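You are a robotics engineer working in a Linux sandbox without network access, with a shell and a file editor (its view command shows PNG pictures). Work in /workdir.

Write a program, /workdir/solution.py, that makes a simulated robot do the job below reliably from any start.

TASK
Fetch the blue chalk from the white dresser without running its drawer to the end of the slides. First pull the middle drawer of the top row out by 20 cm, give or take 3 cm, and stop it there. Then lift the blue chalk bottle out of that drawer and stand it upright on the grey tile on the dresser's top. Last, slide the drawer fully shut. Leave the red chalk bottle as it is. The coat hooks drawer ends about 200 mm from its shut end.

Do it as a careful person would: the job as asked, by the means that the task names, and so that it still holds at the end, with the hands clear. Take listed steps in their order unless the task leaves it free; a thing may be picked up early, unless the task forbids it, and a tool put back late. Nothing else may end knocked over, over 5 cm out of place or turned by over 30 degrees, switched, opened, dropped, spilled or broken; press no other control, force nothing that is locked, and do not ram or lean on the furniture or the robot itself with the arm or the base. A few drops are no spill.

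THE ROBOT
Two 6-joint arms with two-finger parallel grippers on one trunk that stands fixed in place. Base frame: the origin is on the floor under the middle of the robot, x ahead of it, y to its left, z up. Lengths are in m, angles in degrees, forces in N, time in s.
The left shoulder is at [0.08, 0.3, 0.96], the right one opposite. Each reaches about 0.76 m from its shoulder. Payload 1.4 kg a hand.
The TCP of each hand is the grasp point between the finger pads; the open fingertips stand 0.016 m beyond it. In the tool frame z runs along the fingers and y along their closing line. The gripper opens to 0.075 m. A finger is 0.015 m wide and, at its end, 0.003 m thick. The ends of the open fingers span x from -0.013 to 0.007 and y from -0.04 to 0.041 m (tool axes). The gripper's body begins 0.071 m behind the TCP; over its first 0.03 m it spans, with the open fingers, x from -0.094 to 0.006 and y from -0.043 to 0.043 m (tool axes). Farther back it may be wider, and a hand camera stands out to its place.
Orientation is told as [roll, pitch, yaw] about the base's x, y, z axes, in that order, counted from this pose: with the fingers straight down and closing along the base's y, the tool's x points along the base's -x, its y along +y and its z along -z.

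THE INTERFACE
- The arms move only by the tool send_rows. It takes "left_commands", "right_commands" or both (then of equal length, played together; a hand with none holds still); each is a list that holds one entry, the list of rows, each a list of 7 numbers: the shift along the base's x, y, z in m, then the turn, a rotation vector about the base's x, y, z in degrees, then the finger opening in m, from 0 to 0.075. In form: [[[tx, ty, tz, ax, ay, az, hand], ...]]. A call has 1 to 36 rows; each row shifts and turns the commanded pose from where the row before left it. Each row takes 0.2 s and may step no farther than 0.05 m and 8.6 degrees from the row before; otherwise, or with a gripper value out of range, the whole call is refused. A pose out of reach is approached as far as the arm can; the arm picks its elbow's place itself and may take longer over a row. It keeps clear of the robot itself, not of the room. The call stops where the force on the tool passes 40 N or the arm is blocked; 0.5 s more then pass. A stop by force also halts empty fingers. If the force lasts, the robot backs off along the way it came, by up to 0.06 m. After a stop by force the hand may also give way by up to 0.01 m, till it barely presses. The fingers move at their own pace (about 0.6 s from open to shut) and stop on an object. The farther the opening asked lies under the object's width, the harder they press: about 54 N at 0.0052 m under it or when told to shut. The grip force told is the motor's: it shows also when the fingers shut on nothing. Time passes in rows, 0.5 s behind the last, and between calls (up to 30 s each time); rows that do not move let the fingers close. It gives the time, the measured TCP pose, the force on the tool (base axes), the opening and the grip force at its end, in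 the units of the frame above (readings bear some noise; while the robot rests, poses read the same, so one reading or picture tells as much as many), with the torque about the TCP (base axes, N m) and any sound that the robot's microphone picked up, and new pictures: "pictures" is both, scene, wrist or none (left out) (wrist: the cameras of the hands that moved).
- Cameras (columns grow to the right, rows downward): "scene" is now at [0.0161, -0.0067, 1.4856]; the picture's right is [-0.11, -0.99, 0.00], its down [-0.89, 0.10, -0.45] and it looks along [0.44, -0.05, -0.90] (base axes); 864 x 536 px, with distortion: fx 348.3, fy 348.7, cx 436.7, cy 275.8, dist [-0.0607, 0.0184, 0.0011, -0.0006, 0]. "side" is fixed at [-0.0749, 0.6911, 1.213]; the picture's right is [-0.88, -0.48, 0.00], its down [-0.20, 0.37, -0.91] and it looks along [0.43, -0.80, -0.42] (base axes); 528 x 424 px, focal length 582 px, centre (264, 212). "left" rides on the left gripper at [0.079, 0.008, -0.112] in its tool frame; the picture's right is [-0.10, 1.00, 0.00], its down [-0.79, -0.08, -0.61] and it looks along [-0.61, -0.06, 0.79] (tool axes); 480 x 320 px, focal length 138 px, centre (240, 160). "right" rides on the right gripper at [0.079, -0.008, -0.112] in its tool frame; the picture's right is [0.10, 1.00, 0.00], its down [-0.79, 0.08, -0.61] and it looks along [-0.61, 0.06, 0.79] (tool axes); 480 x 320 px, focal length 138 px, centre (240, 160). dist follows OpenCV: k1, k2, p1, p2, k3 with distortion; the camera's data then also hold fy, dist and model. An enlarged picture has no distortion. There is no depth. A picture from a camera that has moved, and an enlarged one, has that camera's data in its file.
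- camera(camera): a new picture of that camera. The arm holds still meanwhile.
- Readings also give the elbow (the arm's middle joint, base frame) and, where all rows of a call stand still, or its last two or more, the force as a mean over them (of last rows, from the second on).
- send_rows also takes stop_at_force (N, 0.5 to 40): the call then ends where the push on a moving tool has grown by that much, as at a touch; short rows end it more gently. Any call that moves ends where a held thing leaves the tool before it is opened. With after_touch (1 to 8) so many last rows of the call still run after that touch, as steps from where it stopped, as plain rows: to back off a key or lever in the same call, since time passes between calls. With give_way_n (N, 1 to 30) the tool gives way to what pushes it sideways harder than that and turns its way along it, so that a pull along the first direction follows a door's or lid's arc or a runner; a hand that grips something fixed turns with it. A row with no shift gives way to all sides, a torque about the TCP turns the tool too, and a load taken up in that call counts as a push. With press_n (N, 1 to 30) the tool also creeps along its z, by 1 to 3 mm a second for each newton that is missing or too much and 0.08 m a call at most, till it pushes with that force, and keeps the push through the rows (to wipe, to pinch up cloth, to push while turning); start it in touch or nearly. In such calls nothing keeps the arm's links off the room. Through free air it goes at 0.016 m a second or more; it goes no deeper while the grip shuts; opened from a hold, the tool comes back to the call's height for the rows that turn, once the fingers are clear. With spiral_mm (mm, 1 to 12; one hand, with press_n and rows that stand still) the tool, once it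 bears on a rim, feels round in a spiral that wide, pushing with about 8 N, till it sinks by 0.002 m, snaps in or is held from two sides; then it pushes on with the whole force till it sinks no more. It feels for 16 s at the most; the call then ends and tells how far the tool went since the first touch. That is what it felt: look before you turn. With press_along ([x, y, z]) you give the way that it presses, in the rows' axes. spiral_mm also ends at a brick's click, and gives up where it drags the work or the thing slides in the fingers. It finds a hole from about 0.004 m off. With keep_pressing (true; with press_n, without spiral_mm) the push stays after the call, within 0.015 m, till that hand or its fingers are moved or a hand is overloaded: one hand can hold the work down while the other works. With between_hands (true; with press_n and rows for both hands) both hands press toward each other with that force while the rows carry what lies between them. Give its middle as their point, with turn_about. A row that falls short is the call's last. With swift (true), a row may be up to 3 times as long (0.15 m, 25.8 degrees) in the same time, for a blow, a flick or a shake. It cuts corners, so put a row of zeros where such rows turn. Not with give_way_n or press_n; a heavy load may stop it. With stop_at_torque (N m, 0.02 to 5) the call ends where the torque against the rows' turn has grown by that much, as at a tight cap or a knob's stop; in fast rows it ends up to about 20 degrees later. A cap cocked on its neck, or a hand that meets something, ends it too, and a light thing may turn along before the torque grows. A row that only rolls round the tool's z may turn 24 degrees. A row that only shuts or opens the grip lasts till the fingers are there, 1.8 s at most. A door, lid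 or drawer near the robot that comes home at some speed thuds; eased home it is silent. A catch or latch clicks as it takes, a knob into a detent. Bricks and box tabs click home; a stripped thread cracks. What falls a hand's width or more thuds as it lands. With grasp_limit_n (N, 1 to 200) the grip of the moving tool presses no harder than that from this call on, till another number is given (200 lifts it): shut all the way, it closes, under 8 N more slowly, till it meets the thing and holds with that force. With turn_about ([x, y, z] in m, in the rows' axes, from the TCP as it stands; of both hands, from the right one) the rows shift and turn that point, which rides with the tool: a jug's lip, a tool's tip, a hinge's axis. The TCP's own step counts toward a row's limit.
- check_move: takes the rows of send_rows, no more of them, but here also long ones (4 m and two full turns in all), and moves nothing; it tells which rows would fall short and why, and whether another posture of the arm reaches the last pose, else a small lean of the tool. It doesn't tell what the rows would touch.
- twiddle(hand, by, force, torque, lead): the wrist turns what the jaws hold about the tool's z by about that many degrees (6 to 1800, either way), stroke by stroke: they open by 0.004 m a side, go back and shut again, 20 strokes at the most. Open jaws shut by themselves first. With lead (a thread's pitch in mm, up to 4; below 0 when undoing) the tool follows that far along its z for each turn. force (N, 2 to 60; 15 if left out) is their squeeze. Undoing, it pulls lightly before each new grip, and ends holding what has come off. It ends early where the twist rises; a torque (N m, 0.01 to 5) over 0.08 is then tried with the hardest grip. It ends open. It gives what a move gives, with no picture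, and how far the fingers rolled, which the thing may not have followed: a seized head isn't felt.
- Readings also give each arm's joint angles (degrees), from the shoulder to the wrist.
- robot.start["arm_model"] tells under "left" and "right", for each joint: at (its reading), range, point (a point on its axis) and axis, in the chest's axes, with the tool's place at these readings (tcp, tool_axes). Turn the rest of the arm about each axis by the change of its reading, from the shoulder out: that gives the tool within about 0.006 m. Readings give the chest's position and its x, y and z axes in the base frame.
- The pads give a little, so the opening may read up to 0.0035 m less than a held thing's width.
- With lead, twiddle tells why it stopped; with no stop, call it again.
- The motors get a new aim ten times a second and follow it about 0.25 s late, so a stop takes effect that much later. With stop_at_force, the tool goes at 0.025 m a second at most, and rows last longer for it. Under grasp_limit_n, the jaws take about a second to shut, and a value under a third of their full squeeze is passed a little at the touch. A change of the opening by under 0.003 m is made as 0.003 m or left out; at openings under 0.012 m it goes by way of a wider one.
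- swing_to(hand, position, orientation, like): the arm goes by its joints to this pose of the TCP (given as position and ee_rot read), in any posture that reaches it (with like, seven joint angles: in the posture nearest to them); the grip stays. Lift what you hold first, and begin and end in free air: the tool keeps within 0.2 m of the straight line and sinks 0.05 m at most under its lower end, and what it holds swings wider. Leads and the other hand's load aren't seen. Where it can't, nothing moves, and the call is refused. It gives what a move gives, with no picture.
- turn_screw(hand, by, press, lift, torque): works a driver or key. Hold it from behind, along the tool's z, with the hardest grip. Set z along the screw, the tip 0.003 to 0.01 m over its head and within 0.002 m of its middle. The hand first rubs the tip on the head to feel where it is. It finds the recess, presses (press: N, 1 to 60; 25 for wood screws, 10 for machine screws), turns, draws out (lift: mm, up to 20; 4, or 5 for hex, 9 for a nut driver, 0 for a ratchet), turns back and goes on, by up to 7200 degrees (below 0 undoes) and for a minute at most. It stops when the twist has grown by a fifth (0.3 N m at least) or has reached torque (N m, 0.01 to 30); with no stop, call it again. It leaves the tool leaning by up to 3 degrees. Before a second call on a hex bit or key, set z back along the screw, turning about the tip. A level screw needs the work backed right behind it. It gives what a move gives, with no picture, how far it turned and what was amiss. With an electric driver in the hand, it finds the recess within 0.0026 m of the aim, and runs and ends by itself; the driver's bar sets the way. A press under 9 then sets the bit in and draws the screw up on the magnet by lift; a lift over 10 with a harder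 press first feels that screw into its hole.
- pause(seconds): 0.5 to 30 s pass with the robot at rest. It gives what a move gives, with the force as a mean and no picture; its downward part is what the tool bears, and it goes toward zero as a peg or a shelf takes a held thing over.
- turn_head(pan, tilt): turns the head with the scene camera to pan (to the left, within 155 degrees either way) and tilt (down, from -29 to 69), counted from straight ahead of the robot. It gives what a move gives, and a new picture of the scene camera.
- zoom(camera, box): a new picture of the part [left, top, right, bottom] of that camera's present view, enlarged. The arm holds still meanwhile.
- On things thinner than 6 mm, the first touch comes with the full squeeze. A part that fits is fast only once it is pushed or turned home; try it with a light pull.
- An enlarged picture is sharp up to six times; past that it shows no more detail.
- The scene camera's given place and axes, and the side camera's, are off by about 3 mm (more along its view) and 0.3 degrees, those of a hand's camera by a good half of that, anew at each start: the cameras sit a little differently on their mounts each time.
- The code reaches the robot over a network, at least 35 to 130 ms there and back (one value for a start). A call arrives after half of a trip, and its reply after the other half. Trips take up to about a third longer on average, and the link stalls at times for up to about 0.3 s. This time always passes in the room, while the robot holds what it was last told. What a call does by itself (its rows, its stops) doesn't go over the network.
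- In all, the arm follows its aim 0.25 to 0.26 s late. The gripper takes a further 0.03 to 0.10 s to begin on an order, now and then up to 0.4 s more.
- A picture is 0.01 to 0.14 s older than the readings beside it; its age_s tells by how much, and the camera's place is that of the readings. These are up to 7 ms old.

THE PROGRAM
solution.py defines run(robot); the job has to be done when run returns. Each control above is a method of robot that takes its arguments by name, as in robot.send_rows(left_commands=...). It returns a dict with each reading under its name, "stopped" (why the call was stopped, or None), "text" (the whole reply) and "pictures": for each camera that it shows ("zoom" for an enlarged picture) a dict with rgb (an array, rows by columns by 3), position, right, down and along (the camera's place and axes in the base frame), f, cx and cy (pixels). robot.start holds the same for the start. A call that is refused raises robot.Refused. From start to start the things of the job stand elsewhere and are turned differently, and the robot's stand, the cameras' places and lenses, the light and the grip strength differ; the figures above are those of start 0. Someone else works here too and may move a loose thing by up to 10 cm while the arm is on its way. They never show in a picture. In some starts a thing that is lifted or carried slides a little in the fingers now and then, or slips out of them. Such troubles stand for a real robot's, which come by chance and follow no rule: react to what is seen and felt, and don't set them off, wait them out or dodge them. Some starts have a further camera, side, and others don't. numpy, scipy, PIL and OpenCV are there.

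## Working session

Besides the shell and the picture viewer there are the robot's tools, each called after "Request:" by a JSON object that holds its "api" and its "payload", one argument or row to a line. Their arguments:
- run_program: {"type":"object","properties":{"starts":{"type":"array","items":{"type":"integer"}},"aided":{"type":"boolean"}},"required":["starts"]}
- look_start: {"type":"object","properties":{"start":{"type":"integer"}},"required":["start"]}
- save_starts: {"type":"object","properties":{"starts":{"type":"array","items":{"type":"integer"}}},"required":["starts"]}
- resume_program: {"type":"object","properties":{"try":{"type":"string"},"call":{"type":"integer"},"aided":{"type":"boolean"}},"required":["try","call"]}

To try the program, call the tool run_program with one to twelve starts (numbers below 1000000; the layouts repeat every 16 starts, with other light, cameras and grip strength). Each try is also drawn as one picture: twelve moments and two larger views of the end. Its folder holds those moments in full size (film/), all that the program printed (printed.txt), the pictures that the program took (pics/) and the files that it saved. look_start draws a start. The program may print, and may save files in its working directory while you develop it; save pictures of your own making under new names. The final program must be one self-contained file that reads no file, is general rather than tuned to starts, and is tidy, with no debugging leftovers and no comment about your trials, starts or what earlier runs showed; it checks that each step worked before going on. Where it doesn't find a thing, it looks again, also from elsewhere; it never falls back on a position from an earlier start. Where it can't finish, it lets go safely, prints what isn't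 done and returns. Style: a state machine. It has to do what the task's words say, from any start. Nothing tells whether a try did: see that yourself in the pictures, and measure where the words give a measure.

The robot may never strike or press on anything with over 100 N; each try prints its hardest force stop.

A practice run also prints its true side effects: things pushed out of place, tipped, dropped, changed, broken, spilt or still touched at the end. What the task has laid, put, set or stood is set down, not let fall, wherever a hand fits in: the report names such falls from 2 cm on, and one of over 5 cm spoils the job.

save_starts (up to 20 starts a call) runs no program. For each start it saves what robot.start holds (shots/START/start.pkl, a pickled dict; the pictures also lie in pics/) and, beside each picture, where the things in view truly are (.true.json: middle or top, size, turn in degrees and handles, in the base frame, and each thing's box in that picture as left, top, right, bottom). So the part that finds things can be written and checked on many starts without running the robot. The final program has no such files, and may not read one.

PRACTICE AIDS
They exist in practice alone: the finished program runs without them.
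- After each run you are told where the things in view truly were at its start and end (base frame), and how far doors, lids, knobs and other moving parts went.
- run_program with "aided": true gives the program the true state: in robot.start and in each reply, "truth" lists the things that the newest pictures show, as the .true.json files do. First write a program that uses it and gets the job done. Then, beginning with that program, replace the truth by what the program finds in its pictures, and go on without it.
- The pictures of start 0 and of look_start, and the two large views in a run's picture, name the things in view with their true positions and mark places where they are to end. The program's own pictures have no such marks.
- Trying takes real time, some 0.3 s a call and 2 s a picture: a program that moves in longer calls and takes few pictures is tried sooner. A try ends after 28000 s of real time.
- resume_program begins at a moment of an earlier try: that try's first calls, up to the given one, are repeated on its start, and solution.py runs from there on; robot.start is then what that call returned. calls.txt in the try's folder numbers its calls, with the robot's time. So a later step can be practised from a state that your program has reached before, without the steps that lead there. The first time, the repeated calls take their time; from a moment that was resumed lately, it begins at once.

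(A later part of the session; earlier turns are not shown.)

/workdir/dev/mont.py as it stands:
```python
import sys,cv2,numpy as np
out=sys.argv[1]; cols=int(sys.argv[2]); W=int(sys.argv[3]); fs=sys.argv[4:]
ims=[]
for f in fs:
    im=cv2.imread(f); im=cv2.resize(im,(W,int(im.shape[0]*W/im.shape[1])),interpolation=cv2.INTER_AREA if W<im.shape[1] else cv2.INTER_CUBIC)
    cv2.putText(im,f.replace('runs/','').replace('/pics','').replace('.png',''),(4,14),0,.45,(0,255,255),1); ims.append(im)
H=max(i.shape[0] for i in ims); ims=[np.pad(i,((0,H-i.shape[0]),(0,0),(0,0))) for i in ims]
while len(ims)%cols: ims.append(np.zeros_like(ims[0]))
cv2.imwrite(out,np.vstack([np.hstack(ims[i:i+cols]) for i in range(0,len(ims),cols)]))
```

```bash
cd /workdir; d=$(ls -d runs/* | tail -1); echo $d; grep ^T $d/log.txt; python3 dev/mont.py dev/a.png 2 900 $(ls $d/pics/*.png | tail -5 | sed 2d)
```

```text
runs/012_start0
T top [0.04   0.1484 0.8536] [ 7.  7.  7.  8.  6.  8.  9. 13. 17.]
T front top [-0.1579  0.1208  0.8216] [ 4.  5.  5.  4.  4.  4.  4.  8. 12.]
T side top [-0.064   0.1869  0.6788] [5. 5. 5. 4. 5. 5. 5. 6. 7. 6. 5. 5. 4. 4. 5. 5. 5. 5. 5. 4.]
T inner top [-0.1218  0.1215  0.7539] [ 3.  1. -1. -0.  0.  0.  0.  0. -0.  0. -1.  1.  1.  1.  2.  6. 10. 14.]
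```

View /workdir/dev/a.png

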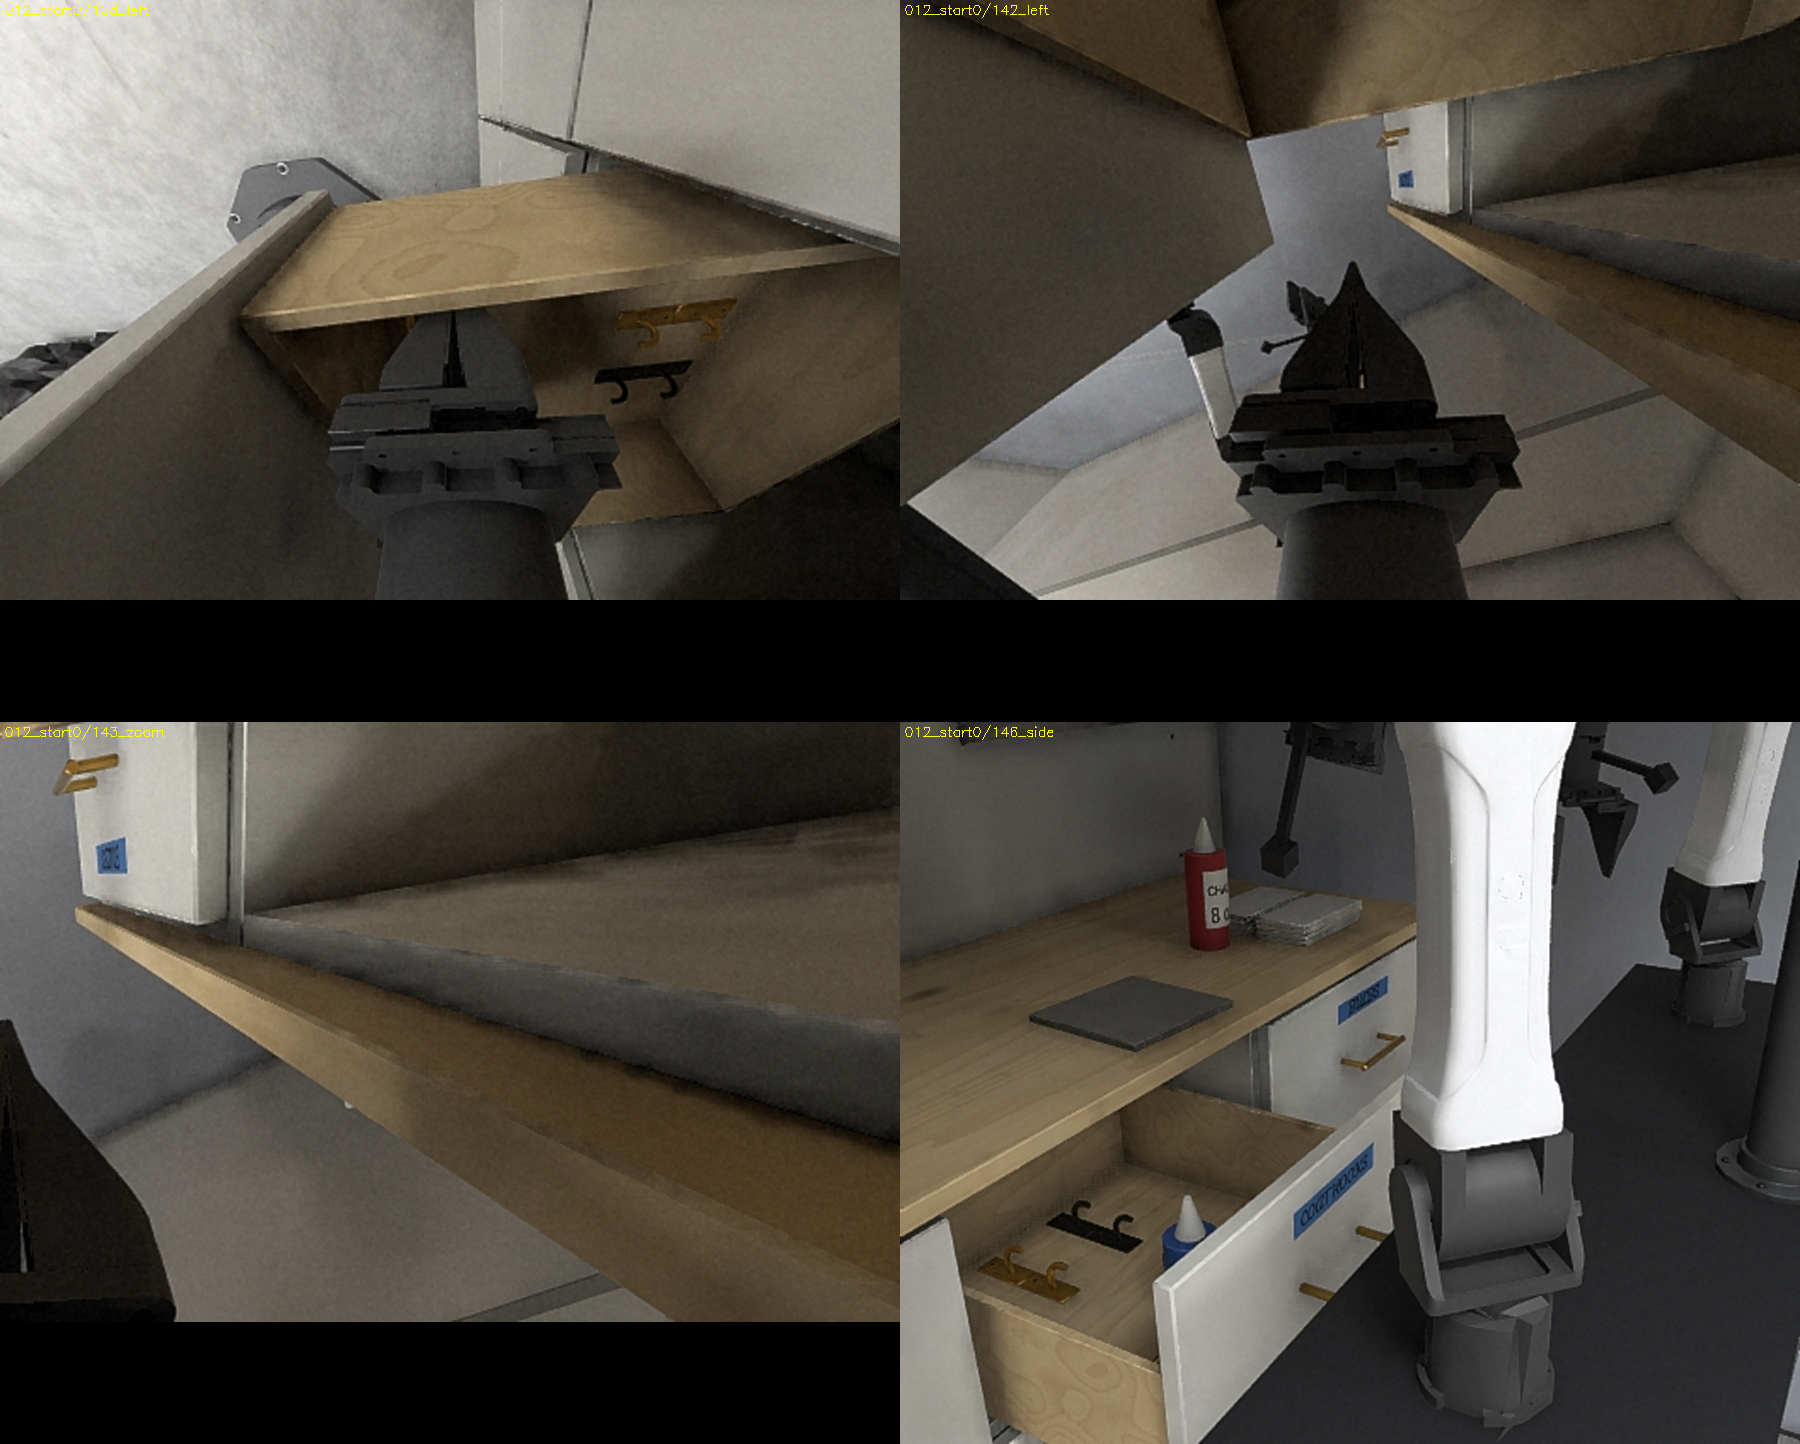

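```bash
cd /workdir && ls -la . src dev && cat src/00_head.py src/10_geom.py
```

```text
.:
total 80
drwxr-xr-x  8 agent agent  4096 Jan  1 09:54 .
drwxr-xr-x 22 root  root   4096 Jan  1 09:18 ..
drwxr-xr-x  2 agent agent  4096 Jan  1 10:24 dev
drwxr-xr-x  2 agent agent  4096 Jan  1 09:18 pics
drwxr-xr-x 28 agent agent  4096 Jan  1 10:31 runs
drwxr-xr-x 18 agent agent  4096 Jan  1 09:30 shots
-rw-r--r--  1 agent agent 44382 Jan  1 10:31 solution.py
drwxr-xr-x  2 agent agent  4096 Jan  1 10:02 src
drwxr-xr-x  3 agent agent  4096 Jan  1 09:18 start0

dev:
total 17532
drwxr-xr-x 2 agent agent    4096 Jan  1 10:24 .
drwxr-xr-x 8 agent agent    4096 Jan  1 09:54 ..
-rw-r--r-- 1 agent agent 2583268 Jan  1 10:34 a.png
-rw-r--r-- 1 agent agent 3671024 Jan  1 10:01 b.png
-rw-r--r-- 1 agent agent    1627 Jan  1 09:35 base.py
-rw-r--r-- 1 agent agent     689 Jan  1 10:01 c1.py
-rw-r--r-- 1 agent agent     501 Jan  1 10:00 data.py
-rw-r--r-- 1 agent agent    1043 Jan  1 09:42 gm.py
-rw-r--r-- 1 agent agent     822 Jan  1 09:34 h1.py
-rw-r--r-- 1 agent agent    1340 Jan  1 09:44 h2.py
-rw-r--r-- 1 agent agent    1458 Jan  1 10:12 harness.py
-rw-r--r-- 1 agent agent    2780 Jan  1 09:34 kin.py
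-rw-r--r-- 1 agent agent 2189973 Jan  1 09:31 m0.png
-rw-r--r-- 1 agent agent 2380363 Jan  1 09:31 m1.png
-rw-r--r-- 1 agent agent 2127095 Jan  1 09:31 m2.png
-rw-r--r-- 1 agent agent 2425904 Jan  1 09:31 m3.png
-rwxr-xr-x 1 agent agent     193 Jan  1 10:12 mk.sh
-rw-r--r-- 1 agent agent     623 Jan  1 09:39 mont.py
-rw-r--r-- 1 agent agent    1235 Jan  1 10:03 p1.py
-rw-r--r-- 1 agent agent    1445 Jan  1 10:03 p2.py
-rw-r--r-- 1 agent agent    1554 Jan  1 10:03 p3.py
-rw-r--r-- 1 agent agent    1279 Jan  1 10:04 p4.py
-rw-r--r-- 1 agent agent    1062 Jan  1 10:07 p5.py
-rw-r--r-- 1 agent agent     688 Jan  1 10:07 p6.py
-rw-r--r-- 1 agent agent    1164 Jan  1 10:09 p7.py
-rw-r--r-- 1 agent agent     884 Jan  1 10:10 p8.py
-rw-r--r-- 1 agent agent    1728 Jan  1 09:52 pr.py
-rw-r--r-- 1 agent agent    1297 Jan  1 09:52 pr2.py
-rw-r--r-- 1 agent agent    3435 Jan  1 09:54 t1.py
-rw-r--r-- 1 agent agent     794 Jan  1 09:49 t2.py
-rw-r--r-- 1 agent agent     377 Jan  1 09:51 t3.py
-rw-r--r-- 1 agent agent    1232 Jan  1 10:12 t4.py
-rw-r--r-- 1 agent agent    1345 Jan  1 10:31 t5.py
-rw-r--r-- 1 agent agent 1194745 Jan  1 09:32 w0.png
-rw-r--r-- 1 agent agent 1251496 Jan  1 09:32 w10.png

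src:
total 60
drwxr-xr-x 2 agent agent  4096 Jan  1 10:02 .
drwxr-xr-x 8 agent agent  4096 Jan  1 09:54 ..
-rw-r--r-- 1 agent agent  2116 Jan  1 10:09 00_head.py
-rw-r--r-- 1 agent agent  9830 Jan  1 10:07 10_geom.py
-rw-r--r-- 1 agent agent  9991 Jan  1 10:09 20_plan.py
-rw-r--r-- 1 agent agent 15057 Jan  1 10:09 30_see.py
-rw-r--r-- 1 agent agent  4585 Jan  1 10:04 40_body.py
"""Fetch the blue chalk from the dresser's top middle drawer and stand it on the grey tile."""
from collections import Counter, namedtuple

import cv2
import numpy as np
from scipy import ndimage
from scipy.linalg import block_diag
from scipy.optimize import least_squares
from scipy.spatial.transform import Rotation, Slerp

UP = np.array([0.0, 0.0, 1.0])
HANDS = ("left", "right")

# The robot
TOOL_AT_ZERO = np.diag([-1.0, 1.0, -1.0])
PLATE_BOX = ([-0.10, -0.46, 0.80], [0.162, 0.46, 0.872])
PEDESTAL_RADIUS = 0.06
MAST = np.array([-0.03, 0.0, 0.045])  # x, y and radius of the head's mast
WIDE_OPEN = 0.075
LEAST_BEND = 10.0

# The dresser, in its own frame (see Room); boxes are mirrored to the right
HANDLE_Z, ROW_PITCH, COLUMN_PITCH = 0.703, 0.24, 0.436
BAR_HALF, BAR_RADIUS, POST_SIDE, POST_RADIUS = 0.0575, 0.0045, 0.05, 0.004
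FRONT, FRONT_INSIDE, FRONT_TOP, FLOOR_Z, INSIDE_HALF = 0.034, 0.053, 0.81, 0.593, 0.178
TOP_EDGE, TOP_BACK, TOP_HALF, TOP_UNDER, TOP_Z = 0.026, 0.50, 0.665, 0.812, 0.84
WALL_SIDE = 0.76
SOFFIT_SIDE, SOFFIT_Z, SOFFIT_SLOPE = -0.26, 1.255, 0.33  # the sloping ceiling over the right part
CARCASS_BOXES = [([TOP_EDGE, -1, TOP_UNDER], [1, TOP_HALF, TOP_Z]),
                 ([FRONT, INSIDE_HALF, 0], [1, TOP_HALF, TOP_Z]),
                 ([-BAR_RADIUS, COLUMN_PITCH - BAR_HALF, 0], [1, COLUMN_PITCH + BAR_HALF, HANDLE_Z + BAR_RADIUS])]
DRAWER_BOXES = [([FRONT, -1, 0], [FRONT_INSIDE, COLUMN_PITCH / 2, FRONT_TOP]),
                ([FRONT, INSIDE_HALF, 0], [1, INSIDE_HALF + 0.018, 0.785]),
                ([FRONT, -1, 0], [1, INSIDE_HALF, FLOOR_Z])]
CLUTTER_HEIGHT = 0.165
MAP_LOW, MAP_CELL = np.array([TOP_EDGE, -TOP_HALF]), 0.004

# The chalk bottles and the tile
BOTTLE_RADIUS, BOTTLE_BODY, BOTTLE_HEIGHT = 0.0255, 0.118, 0.16
GRIP_HEIGHT = 0.098
TILE_HALF, TILE_Z = 0.075, 0.849
TILE_SHADE = 0.9  # the tile is darker than this share of the wood's brightness

# Planning
ARC = 0.22  # metres of path that a radian of turn counts for
ROOM_WANTED, TAUTNESS = 0.06, 2.0

TILTS = np.arange(5, 86, 5.0)  # of the fingers from the bottle's axis
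STANDOFF = 0.07
REGRASP_COST = 0.12
# --------------------------------------------------------------------------- geometry

def unit(v):
    v = np.asarray(v, float)
    return v / np.linalg.norm(v, axis=-1, keepdims=True)


def dot(a, b):
    return np.sum(a * b, axis=-1)


def level(azimuth):
    """The horizontal unit vectors at these azimuths (degrees)."""
    a = np.radians(azimuth)
    return np.stack([np.cos(a), np.sin(a), np.zeros_like(a)], axis=-1)


def grid(*values):
    """Every combination of the values, as one flat array for each."""
    return [g.ravel() for g in np.meshgrid(*[np.asarray(v, float) for v in values], indexing="ij")]


def leaning(azimuth, tilt):
    """Unit vectors that lean from straight down toward an azimuth."""
    t = np.radians(np.asarray(tilt, float))[..., None]
    return level(azimuth) * np.sin(t) - UP * np.cos(t)


def level_jaws(azimuth, tilt):
    """Tool axes for leaning fingers that close along a horizontal line, the camera below them."""
    z = leaning(azimuth, tilt)
    y = np.broadcast_to(level(np.asarray(azimuth) + 90.0), z.shape)
    return np.stack([np.cross(y, z), y, z], axis=-1)


def bar_jaws(azimuth, tilt, side, skew):
    """Tool axes for fingers that close across a horizontal bar, the camera to one side."""
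    lean = leaning(azimuth, tilt)
    bar = level(azimuth + 90.0) * np.asarray(side)[..., None]
    k = np.radians(np.asarray(skew, float))[..., None]
    z, x = lean * np.cos(k) - bar * np.sin(k), bar * np.cos(k) + lean * np.sin(k)
    return np.stack([x, np.cross(z, x), z], axis=-1)


def turn_between(a, b):
    """The rotation vector (radians, base axes) that takes the axes a to the axes b."""
    return Rotation.from_matrix(b @ a.T).as_rotvec()


def turned(axes, rotvec):
    rotvec = np.asarray(rotvec, float)
    return Rotation.from_rotvec(rotvec.reshape(-1, 3)).as_matrix().reshape(rotvec.shape + (3,)) @ axes


def box_distance(points, low, high):
    d = np.maximum(np.asarray(low) - points, points - np.asarray(high))
    return np.linalg.norm(np.maximum(d, 0), axis=-1) + np.minimum(d.max(axis=-1), 0)


def cylinder(a, b, radius):
    """Points on both rims of a cylinder."""
    across = np.linalg.svd(np.subtract([b], [a]))[2][1:]
    ring = radius * level(np.arange(0, 360, 12.0))[:, :2] @ across
    return np.vstack([a + ring, b + ring])


def hand_spheres(opening):
    """Spheres (x, y, z, radius in the tool frame) that cover the gripper and its camera."""
    half, balls = opening / 2, []
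    for s in (-1, 1):
        balls += [(-0.003, s * (half + 0.001), 0.010, 0.007), (-0.005, s * (half + 0.005), -0.010, 0.010),
                  (-0.007, s * (half + 0.011), -0.032, 0.013)]
        balls += [(x, s * (half + 0.015), -0.058, 0.014) for x in (-0.008, -0.032, -0.056, -0.080)]
        balls += [(x, s * 0.029, -0.085, 0.016) for x in (-0.008, -0.044, -0.080)]
    balls += [(x, 0, -0.085, 0.016) for x in (-0.008, -0.044, -0.080)]
    balls += [(-0.044, 0, z, 0.032) for z in (-0.115, -0.140, -0.165)]
    balls += [(-0.082, 0, -0.105, 0.018), (0.087, 0, -0.122, 0.024)]
    balls += [(x, 0, -0.118, 0.012) for x in (0.005, 0.030, 0.055)]
    return np.array(balls)


class Arm:
    """Closed-form kinematics of one arm: a turning base, three parallel joints and a two-joint wrist."""

    def __init__(self, model, chest):
        real = [i for i, axis in enumerate(model["axis"]) if np.linalg.norm(axis) > 0.5]
        point = np.array(model["point"])[real] + chest
        axis = unit(np.array(model["axis"])[real])
        reading, self.limits = np.array(model["at"])[real], np.array(model["range"])[real]
        tool = np.array(model["tool_axes"]).T
        wrist = point[5] + axis[5] * dot(point[4] - point[5], axis[5])
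        self.wrist_in_tool = (wrist - np.array(model["tcp"]) - chest) @ tool
        outward = np.cross(axis[1], UP)
        self.base = np.array([point[0][0], point[0][1], point[1][2]])
        self.shoulder_out = dot(point[1] - self.base, outward)
        links = np.diff([point[1], point[2], point[3], wrist], axis=0)
        self.lengths = np.linalg.norm(links, axis=1)
        slope = np.degrees(np.arctan2(links @ outward, links[:, 2]))
        self.zeros = (reading[1:4] - np.diff(slope, prepend=0) + 180) % 360 - 180

    def solve(self, p, axes):
        """For tool poses: the degrees left to the nearest joint limit, and spheres over the links."""
        upper, fore, last = self.lengths
        x, z = axes[..., 0], axes[..., 2]
        wrist = p + axes @ self.wrist_in_tool
        out = unit((wrist - self.base) * [1, 1, 0])
        across = np.cross(UP, out)
        aside = dot(z, across)
        link = unit(z - across * aside[..., None])
        motor = np.cross(link, across)
        knuckle = wrist - last * link
        shoulder = self.base + self.shoulder_out * out
        r, h = dot(knuckle - shoulder, out), (knuckle - shoulder)[..., 2]
        cos_bend = (r * r + h * h - upper ** 2 - fore ** 2) / (2 * upper * fore)
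        bend = np.arccos(np.clip(cos_bend, -1, 1))
        lift = np.arctan2(r, h) - np.arctan2(fore * np.sin(bend), upper + fore * np.cos(bend))
        pitch = np.pi - np.arctan2(dot(link, out), -link[..., 2]) - lift - bend
        roll = np.arccos(np.clip(-dot(x, motor), -1, 1))
        joints = np.degrees(np.stack([lift, bend, pitch, np.arccos(np.clip(aside, -1, 1)), roll], axis=-1))
        joints[..., :3] += self.zeros
        slack = np.minimum(joints - self.limits[1:, 0], self.limits[1:, 1] - joints).min(axis=-1)
        slack = np.minimum(slack, np.degrees(bend) - LEAST_BEND - 100 * np.maximum(cos_bend - 1, 0))
        elbow = shoulder + upper * (out * np.sin(lift)[..., None] + UP * np.cos(lift)[..., None])
        centres = [wrist + 0.035 * motor, wrist + 0.065 * motor, (wrist + knuckle) / 2]
        centres += [knuckle + (elbow - knuckle) * s for s in (0, 0.2, 0.4, 0.6, 0.8, 1)]
        radii = [0.036, 0.036, 0.036, 0.042, 0.036, 0.036, 0.040, 0.048, 0.055]
        return slack, np.stack(centres, axis=-2), np.array(radii)


class Bottle:
    """A chalk bottle, by the middle of its foot and the direction of its nozzle."""

    def __init__(self, foot, axis):
        self.foot, self.axis = foot, axis

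    def at(self, height):
        return self.foot + np.multiply.outer(height, self.axis)

    def upright(self):
        return self.axis[2] > 0.9

    def frame(self):
        """The least turn that takes an upright bottle to this one's direction."""
        return Rotation.align_vectors([self.axis], [UP])[0].as_matrix()

    def body(self):
        return cylinder(self.foot, self.at(BOTTLE_BODY), BOTTLE_RADIUS)

    def spheres(self):
        rim = self.at(0.01) + 0.017 * level(np.arange(0, 360, 60.0)) @ self.frame().T
        stack = self.at(np.array([0.035, 0.065, 0.095, 0.128, 0.152]))
        return np.c_[np.vstack([rim, stack]), [0.01] * 6 + [BOTTLE_RADIUS + 0.002] * 3 + [0.014, 0.009]]

    def in_tool(self, p, axes):
        return Bottle((self.foot - p) @ axes, self.axis @ axes)

    def in_base(self, p, axes):
        return Bottle(p + axes @ self.foot, axes @ self.axis)


class Tile:
    """The grey tile, by the middle of its upper face and its turn."""

    def __init__(self, middle, yaw):
        self.middle, self.sides = middle, level([yaw, yaw + 90.0])

    def margin(self, points):
        """How far points lie inside the tile's edge, seen from above."""
        return TILE_HALF - np.abs((points - self.middle) @ self.sides.T).max(axis=-1)


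class Room:
    """What is known of the dresser and of the things on it.

    The dresser's frame has its origin on the floor under the shut middle handle; its axes point
    into the dresser, to the left and up.
    """

    def __init__(self, origin, yaw):
        self.origin, self.yaw = np.asarray(origin, float), yaw
        self.inward, self.left = level(yaw), level(yaw + 90.0)
        self.axes = np.stack([self.inward, self.left, UP], axis=-1)
        self.opening = 0.0
        self.clutter = self.free = self.tile = None

    def local(self, points):
        return (points - self.origin) @ self.axes

    def world(self, points):
        return self.origin + np.asarray(points, float) @ self.axes.T

    def handle(self, opening):
        return self.world([-opening, 0, HANDLE_Z])

    def distance(self, points, opening=None):
        """How far points are from the furniture, the walls and the clutter on the top."""
        q = self.local(points)
        half = np.stack([q[..., 0], np.abs(q[..., 1]), q[..., 2]], axis=-1)
        slid = half.copy()
        slid[..., 0] += self.opening if opening is None else opening
        parts = [box_distance(half, *box) for box in CARCASS_BOXES]
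        parts += [box_distance(slid, *box) for box in DRAWER_BOXES]
        under = (SOFFIT_Z - SOFFIT_SLOPE * q[..., 0] - q[..., 2]) / np.hypot(1, SOFFIT_SLOPE)
        parts += [TOP_BACK - q[..., 0], WALL_SIDE - half[..., 1], np.maximum(under, q[..., 1] - SOFFIT_SIDE)]
        if self.free is not None:
            parts.append(np.hypot(self.room_on_top(points), np.maximum(np.abs(q[..., 2] - TOP_Z) - CLUTTER_HEIGHT, 0)))
        return np.min(parts, axis=0)

    def note_clutter(self, standing, shown):
        """Take over a map of what stands on the top; parts that were never seen count as taken."""
        self.clutter = np.where(shown, standing, True if self.clutter is None else self.clutter)
        self.free = MAP_CELL * ndimage.distance_transform_edt(~self.clutter)

    def room_on_top(self, points):
        """The horizontal distance from points to the clutter on the top."""
        cell = np.round((self.local(points)[..., :2] - MAP_LOW) / MAP_CELL).astype(int)
        inside = np.clip(cell, 0, np.array(self.free.shape) - 1)
        return np.hypot(self.free[inside[..., 0], inside[..., 1]], np.linalg.norm(cell - inside, axis=-1) * MAP_CELL)
```

```bash
cd /workdir && cat src/20_plan.py src/40_body.py
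```

```text
# --------------------------------------------------------------------------- planning

Hold = namedtuple("Hold", "hand p axes way")  # a tool pose at the bottle, and the direction back out


def risk(slack, gap):
    """A cost for having little joint travel (degrees) or room (m) to spare; infinite with none."""
    return np.where((slack > 0) & (gap > 0.002), np.exp(-np.abs(gap) / 0.009) + 0.2 * np.exp(-np.abs(slack) / 6), np.inf)


class Checker:
    """Tells how much room one arm has, with what it carries, in given tool poses."""

    def __init__(self, arm, room, opening, others, load=None):
        self.arm, self.room, self.others = arm, room, others
        self.balls = hand_spheres(opening) if load is None else np.vstack([hand_spheres(opening), load])

    def spheres(self, p, axes):
        slack, centres, radii = self.arm.solve(p, axes)
        carried = p[..., None, :] + self.balls[:, :3] @ np.swapaxes(axes, -1, -2)
        return slack, np.concatenate([centres, carried], axis=-2), np.r_[radii, self.balls[:, 3]]

    def gaps(self, p, axes):
        """The joints' slack and each sphere's distance from whatever is nearest."""
        slack, centres, radii = self.spheres(p, axes)
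        gap = np.minimum(self.room.distance(centres), box_distance(centres, *PLATE_BOX))
        gap = np.minimum(gap, np.linalg.norm(centres[..., :2] - MAST[:2], axis=-1) - MAST[2])
        carried = slice(-len(self.balls), None)
        from_base = np.linalg.norm(centres[..., carried, :2] - self.arm.base[:2], axis=-1)
        gap[..., carried] = np.minimum(gap[..., carried], from_base - PEDESTAL_RADIUS)
        for ball in self.others:
            gap = np.minimum(gap, np.linalg.norm(centres - ball[:3], axis=-1) - ball[3])
        return slack, gap - radii

    def margins(self, p, axes):
        slack, gaps = self.gaps(p, axes)
        return slack, gaps.min(axis=-1)

    def holds(self, p, axes):
        """For tool poses at the bottle: the cost of each and its best straight way in and out."""
        shape, p, axes = p.shape, p.reshape(-1, 3), axes.reshape(-1, 3, 3)
        cost, way = np.full(len(p), np.inf), np.zeros_like(p)
        kept = np.flatnonzero(self.arm.solve(p, axes)[0] > 0)
        at_bottle = risk(*self.margins(p[kept], axes[kept]))
        kept, at_bottle = kept[at_bottle < np.inf], at_bottle[at_bottle < np.inf]
        for slant in (0.0, -0.6, 0.5):
            out = axes[kept] @ unit([slant, 0, -1])
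            on_way = [risk(*self.margins(p[kept] + out * STANDOFF * share, axes[kept])) for share in (0.5, 1)]
            total = np.maximum(at_bottle, np.max(on_way, axis=0)) + 0.3 * on_way[1] + 0.02 * abs(slant)
            better = total < cost[kept]
            cost[kept[better]], way[kept[better]] = total[better], out[better]
        return cost.reshape(shape[:-1]), way.reshape(shape)

    def route(self, start, goal, guesses):
        """A clear path of poses from start to goal, or None.

        Each guess is a list of (point, share of the turn) on the way. Guesses are relaxed in order
        till one keeps nearly as much room as the ends allow; else the roomiest is taken.
        """
        turn = turn_between(start[1], goal[1])
        end_slack, end_gap = self.margins(np.array([start[0], goal[0]]), np.array([start[1], goal[1]]))
        best, best_rating = None, 0.0
        for guess in guesses:
            corners = np.array([[*p, ARC * np.linalg.norm(turn) * s, s] for p, s in [(start[0], 0), *guess, (goal[0], 1)]])
            run = np.r_[0, np.cumsum(np.linalg.norm(np.diff(corners[:, :4], axis=0), axis=1) + 1e-6)]
            at = np.linspace(0, run[-1], int(np.clip(run[-1] / 0.018, 4, 50)))
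            knots = np.stack([np.interp(at, run, column) for column in corners.T], axis=1)
            axes = turned(start[1], knots[:, 4:] * turn)
            p, axes = self.relax(knots[:, :3], axes)
            fine_p, fine_axes = resample(p, axes, np.linspace(0, 1, 4 * len(p)))
            slack, gap = self.margins(fine_p, fine_axes)
            away = np.linalg.norm(fine_p[:, None] - p[[0, -1]], axis=-1)
            fair_gap = np.minimum((end_gap - 0.004 + 0.2 * away).min(axis=1), 0.02)
            rating = min(1 + (gap - fair_gap).min() / 0.014, 1 + (slack.min() - min(end_slack.min() - 2, 4)) / 4)
            if rating > best_rating:
                best, best_rating = (p, axes), rating
            if rating >= 0.9:
                break
        return best

    def relax(self, p, axes):
        """Pull a chain of poses taut while pushing it off obstacles and joint limits."""
        def poses(x):
            return x[..., :3], turned(axes, x[..., 3:] / ARC * UP)

        def strain(x):
            slack, gaps = self.gaps(*poses(x))
            near = np.maximum(ROOM_WANTED - gaps, 0)
            return np.concatenate([0.003 * np.maximum(20 - slack, 0)[..., None], 25 * near * near], axis=-1)

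        def cost(x):
            return np.sum(strain(x) ** 2) + TAUTNESS * np.sum(np.diff(x, axis=0) ** 2)

        n = len(p)
        x = np.c_[p, np.zeros(n)]
        chain = np.diff(np.eye(n), axis=0)
        chain = TAUTNESS * np.kron(chain.T @ chain, np.eye(4))
        damping, now = 1.0, cost(x)
        for _ in range(40):
            probes = strain(x + 1e-3 * np.vstack([np.zeros(4), np.eye(4)])[:, None])
            slope = np.moveaxis((probes[1:] - probes[0]) / 1e-3, 0, -1)
            hessian = chain + block_diag(*(np.swapaxes(slope, 1, 2) @ slope))
            gradient = chain @ x.ravel() + np.einsum("nsk,ns->nk", slope, probes[0]).ravel()
            step = np.linalg.solve(hessian[4:-4, 4:-4] + damping * np.eye(4 * n - 8), -gradient[4:-4])
            trial = x + np.pad(step.reshape(-1, 4), ((1, 1), (0, 0))) / max(1, np.abs(step).max() / 0.03)
            then = cost(trial)
            if then < now:
                x, now, damping = trial, then, damping / 3
            else:
                damping *= 5
            if np.abs(step).max() < 3e-4:
                break
        return poses(x)


class Planner:
    """Chooses how to take the bottle and where to stand it.

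    A grip that fits into the drawer is steep and doesn't reach far. For a far tile the bottle is
    first stood on the free wood near the front, and taken again with a flatter grip.
    """

    def __init__(self, checkers, room):
        self.checkers = checkers
        tile = room.tile
        depth, side = grid(TOP_EDGE + np.array([0.048, 0.06, 0.08]), np.arange(-0.48, 0.49, 0.04))
        wood = room.world(np.c_[depth, side, TOP_Z + 0 * side])
        clear = np.minimum(np.minimum(depth - TOP_EDGE, -tile.margin(wood)), room.room_on_top(wood) - 0.02)
        wood, clear = wood[clear > 0.04], clear[clear > 0.04]
        offsets = np.arange(0, TILE_HALF - BOTTLE_RADIUS, 0.006)
        on_tile = np.vstack([tile.middle + np.outer(offsets, unit((c.arm.base - tile.middle) * [1, 1, 0])) for c in checkers.values()])
        clear = np.r_[np.tile(TILE_HALF - offsets, len(checkers)), clear]
        self.spots = np.vstack([on_tile, wood])
        self.spot_cost = np.exp((BOTTLE_RADIUS - clear) / 0.012)

        self.stand_cost = {}
        for hand in checkers:
            held = [Bottle(np.zeros(3), UP).in_tool(GRIP_HEIGHT * UP, level_jaws(0.0, tilt)) for tilt in TILTS]
            self.stand_cost[hand] = np.array([self.stands(hand, bottle)[0].min(axis=1) for bottle in held])
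        every = np.vstack(list(self.stand_cost.values()))
        finish = (every + self.spot_cost)[:, :len(on_tile)].min(axis=1)
        self.spot_cost[len(on_tile):] += REGRASP_COST + (every + finish[:, None]).min(axis=0)[len(on_tile):]

    def stands(self, hand, held):
        """Costs, poses and ways out (by spot and azimuth) for standing a held bottle upright."""
        checker = self.checkers[hand]
        radial = self.spots - checker.arm.base
        swing = np.array([0.0, -20, 20, -40, 40])
        tilt = np.degrees(np.arctan2(-held.axis[0], -held.axis[2]))
        axes = level_jaws(np.degrees(np.arctan2(radial[:, 1:2], radial[:, :1])) + swing, tilt)
        p = self.spots[:, None] - axes @ held.foot
        cost, way = checker.holds(p, axes)
        return cost + 0.0004 * np.abs(swing), p, axes, way

    def stand(self, hand, held):
        """The best place to stand the held bottle, as a hold; None if there is none."""
        cost, p, axes, way = self.stands(hand, held)
        cost = cost + self.spot_cost[:, None]
        best = np.unravel_index(np.argmin(cost), cost.shape)
        return Hold(hand, p[best], axes[best], way[best]) if cost[best] < np.inf else None

    def grasps(self, bottle):
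        """Ways to take the bottle that lead on to the tile, the best first."""
        azimuths = np.arange(0, 360, 7.5)
        axes = bottle.frame() @ level_jaws(azimuths + 0 * TILTS[:, None], TILTS[:, None] + 0 * azimuths)
        p = np.broadcast_to(bottle.at(GRIP_HEIGHT), axes.shape[:-1])
        found = []
        for hand, checker in self.checkers.items():
            cost, way = checker.holds(p, axes)
            cost += (self.stand_cost[hand] + self.spot_cost).min(axis=1)[:, None]
            cost += 0.02 * np.abs(axes[..., 1] @ unit(p[0, 0] - checker.arm.base))
            found += [(cost[i, j], Hold(hand, p[i, j], axes[i, j], way[i, j])) for i, j in zip(*np.nonzero(cost < np.inf))]
        return [hold for _, hold in sorted(found, key=lambda entry: entry[0])]


def path_run(p, axes):
    """The length along a path at each of its poses, turns included."""
    turns = Rotation.from_matrix(axes[1:] @ np.swapaxes(axes[:-1], 1, 2)).magnitude()
    return np.r_[0, np.cumsum(np.maximum(np.linalg.norm(np.diff(p, axis=0), axis=1), ARC * turns) + 1e-9)]


def resample(p, axes, shares):
    """The poses at these shares of a path's length."""
    run = path_run(p, axes)
    at = np.clip(shares, 0, 1) * run[-1]
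    return (np.stack([np.interp(at, run, column) for column in p.T], axis=1),
            Slerp(run, Rotation.from_matrix(axes))(at).as_matrix())


# --------------------------------------------------------------------------- motion

class Trouble(Exception):
    """A step cannot be carried out as planned."""


class Body:
    """The robot's arms: their readings, and the poses that they were last told to hold."""

    def __init__(self, robot):
        self.robot, self.reading = robot, robot.start
        chest = np.array(robot.start["chest position"], float)
        self.arms = {hand: Arm(robot.start["arm_model"][hand], chest) for hand in HANDS}
        self.grip = {hand: WIDE_OPEN for hand in HANDS}
        self.aim = {hand: self.pose(hand) for hand in HANDS}

    def pose(self, hand):
        turn = Rotation.from_euler("xyz", self.reading[hand + "_ee_rot"], degrees=True)
        return np.array(self.reading[hand + "_position"], float), turn.as_matrix() @ TOOL_AT_ZERO

    def width(self, hand):
        return self.reading[hand + "_width"]

    def force(self, hand):
        return np.array(self.reading[hand + "_force"], float)

    def spheres(self, hand):
        """Spheres (x, y, z, radius) over one arm as it stands, from its base to its fingertips."""
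        arm, (p, axes) = self.arms[hand], self.pose(hand)
        _, centres, radii = arm.solve(p, axes)
        balls = hand_spheres(self.width(hand))
        upper_arm = np.linspace(centres[-1], arm.base, 6)
        return np.vstack([np.c_[centres, radii], np.c_[upper_arm, np.full(6, 0.06)], np.c_[p + balls[:, :3] @ axes.T, balls[:, 3]]])

    def send(self, hand, rows, **options):
        """Play rows; tells whether they ran to their end."""
        self.reading = self.robot.send_rows(**{hand + "_commands": [rows]}, **options)
        self.grip[hand] = rows[-1][6]
        return not self.reading["stopped"] and "out of reach" not in self.reading["text"]

    def rows(self, hand, p, axes, step):
        """Rows that lead the aim along a path, starting and ending gently."""
        p = np.vstack([self.aim[hand][0], p])
        axes = np.concatenate([[self.aim[hand][1]], axes])
        count = int(np.ceil(path_run(p, axes)[-1] / step)) + 2
        pace = np.minimum(np.minimum(np.arange(1, count + 1), np.arange(count, 0, -1)), 3)
        p, axes = resample(p, axes, np.r_[0, np.cumsum(pace)] / pace.sum())
        turns = Rotation.from_matrix(axes[1:] @ np.swapaxes(axes[:-1], 1, 2)).as_rotvec(degrees=True)
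        return np.c_[np.diff(p, axis=0), turns, np.full(count, self.grip[hand])]

    def can_follow(self, hand, p, axes):
        """Whether the robot itself finds the whole path within reach."""
        length = path_run(np.vstack([self.aim[hand][0], p]), np.concatenate([[self.aim[hand][1]], axes]))[-1]
        rows = self.rows(hand, p, axes, max(length / 32, 0.02))
        return "fall short" not in self.robot.check_move(**{hand + "_commands": [rows.tolist()]})["text"]

    def follow(self, hand, p, axes, step, **options):
        """Move along a path; tells whether the hand got to its end."""
        rows = self.rows(hand, p, axes, step)
        for part in np.array_split(rows, int(np.ceil(len(rows) / 36))):
            if not self.send(hand, part.tolist(), **options):
                self.aim[hand] = self.pose(hand)
                return False
        self.aim[hand] = p[-1], axes[-1]
        return True

    def glide(self, hand, p, axes, step, **options):
        return self.follow(hand, [p], [axes], step, **options)

    def nudge(self, hand, shift, step, **options):
        p, axes = self.aim[hand]
        return self.glide(hand, p + shift, axes, step, **options)

    def settle(self, hand, p, axes, within=0.003, step=0.01):
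        """Bring the measured pose, in free air, to the given one; tells whether it got near."""
        for _ in range(4):
            now_p, now_axes = self.pose(hand)
            miss, twist = p - now_p, turn_between(now_axes, axes)
            if np.linalg.norm(miss) < within and np.linalg.norm(twist) < np.radians(2):
                break
            aim_p, aim_axes = self.aim[hand]
            if np.linalg.norm(aim_p + miss - p) > 0.03 or not self.glide(hand, aim_p + miss, turned(aim_axes, twist), step):
                break
        return np.linalg.norm(p - self.pose(hand)[0]) < 3 * within

    def set_grip(self, hand, opening, **options):
        self.send(hand, [[0, 0, 0, 0, 0, 0, opening]], **options)

    def rest(self, hand):
        self.send(hand, [[0, 0, 0, 0, 0, 0, self.grip[hand]]] * 2)

    def unload(self, hand):
        """Bring the aim back to where the hand is, so that it stops pressing."""
        self.glide(hand, *self.pose(hand), 0.008)
```

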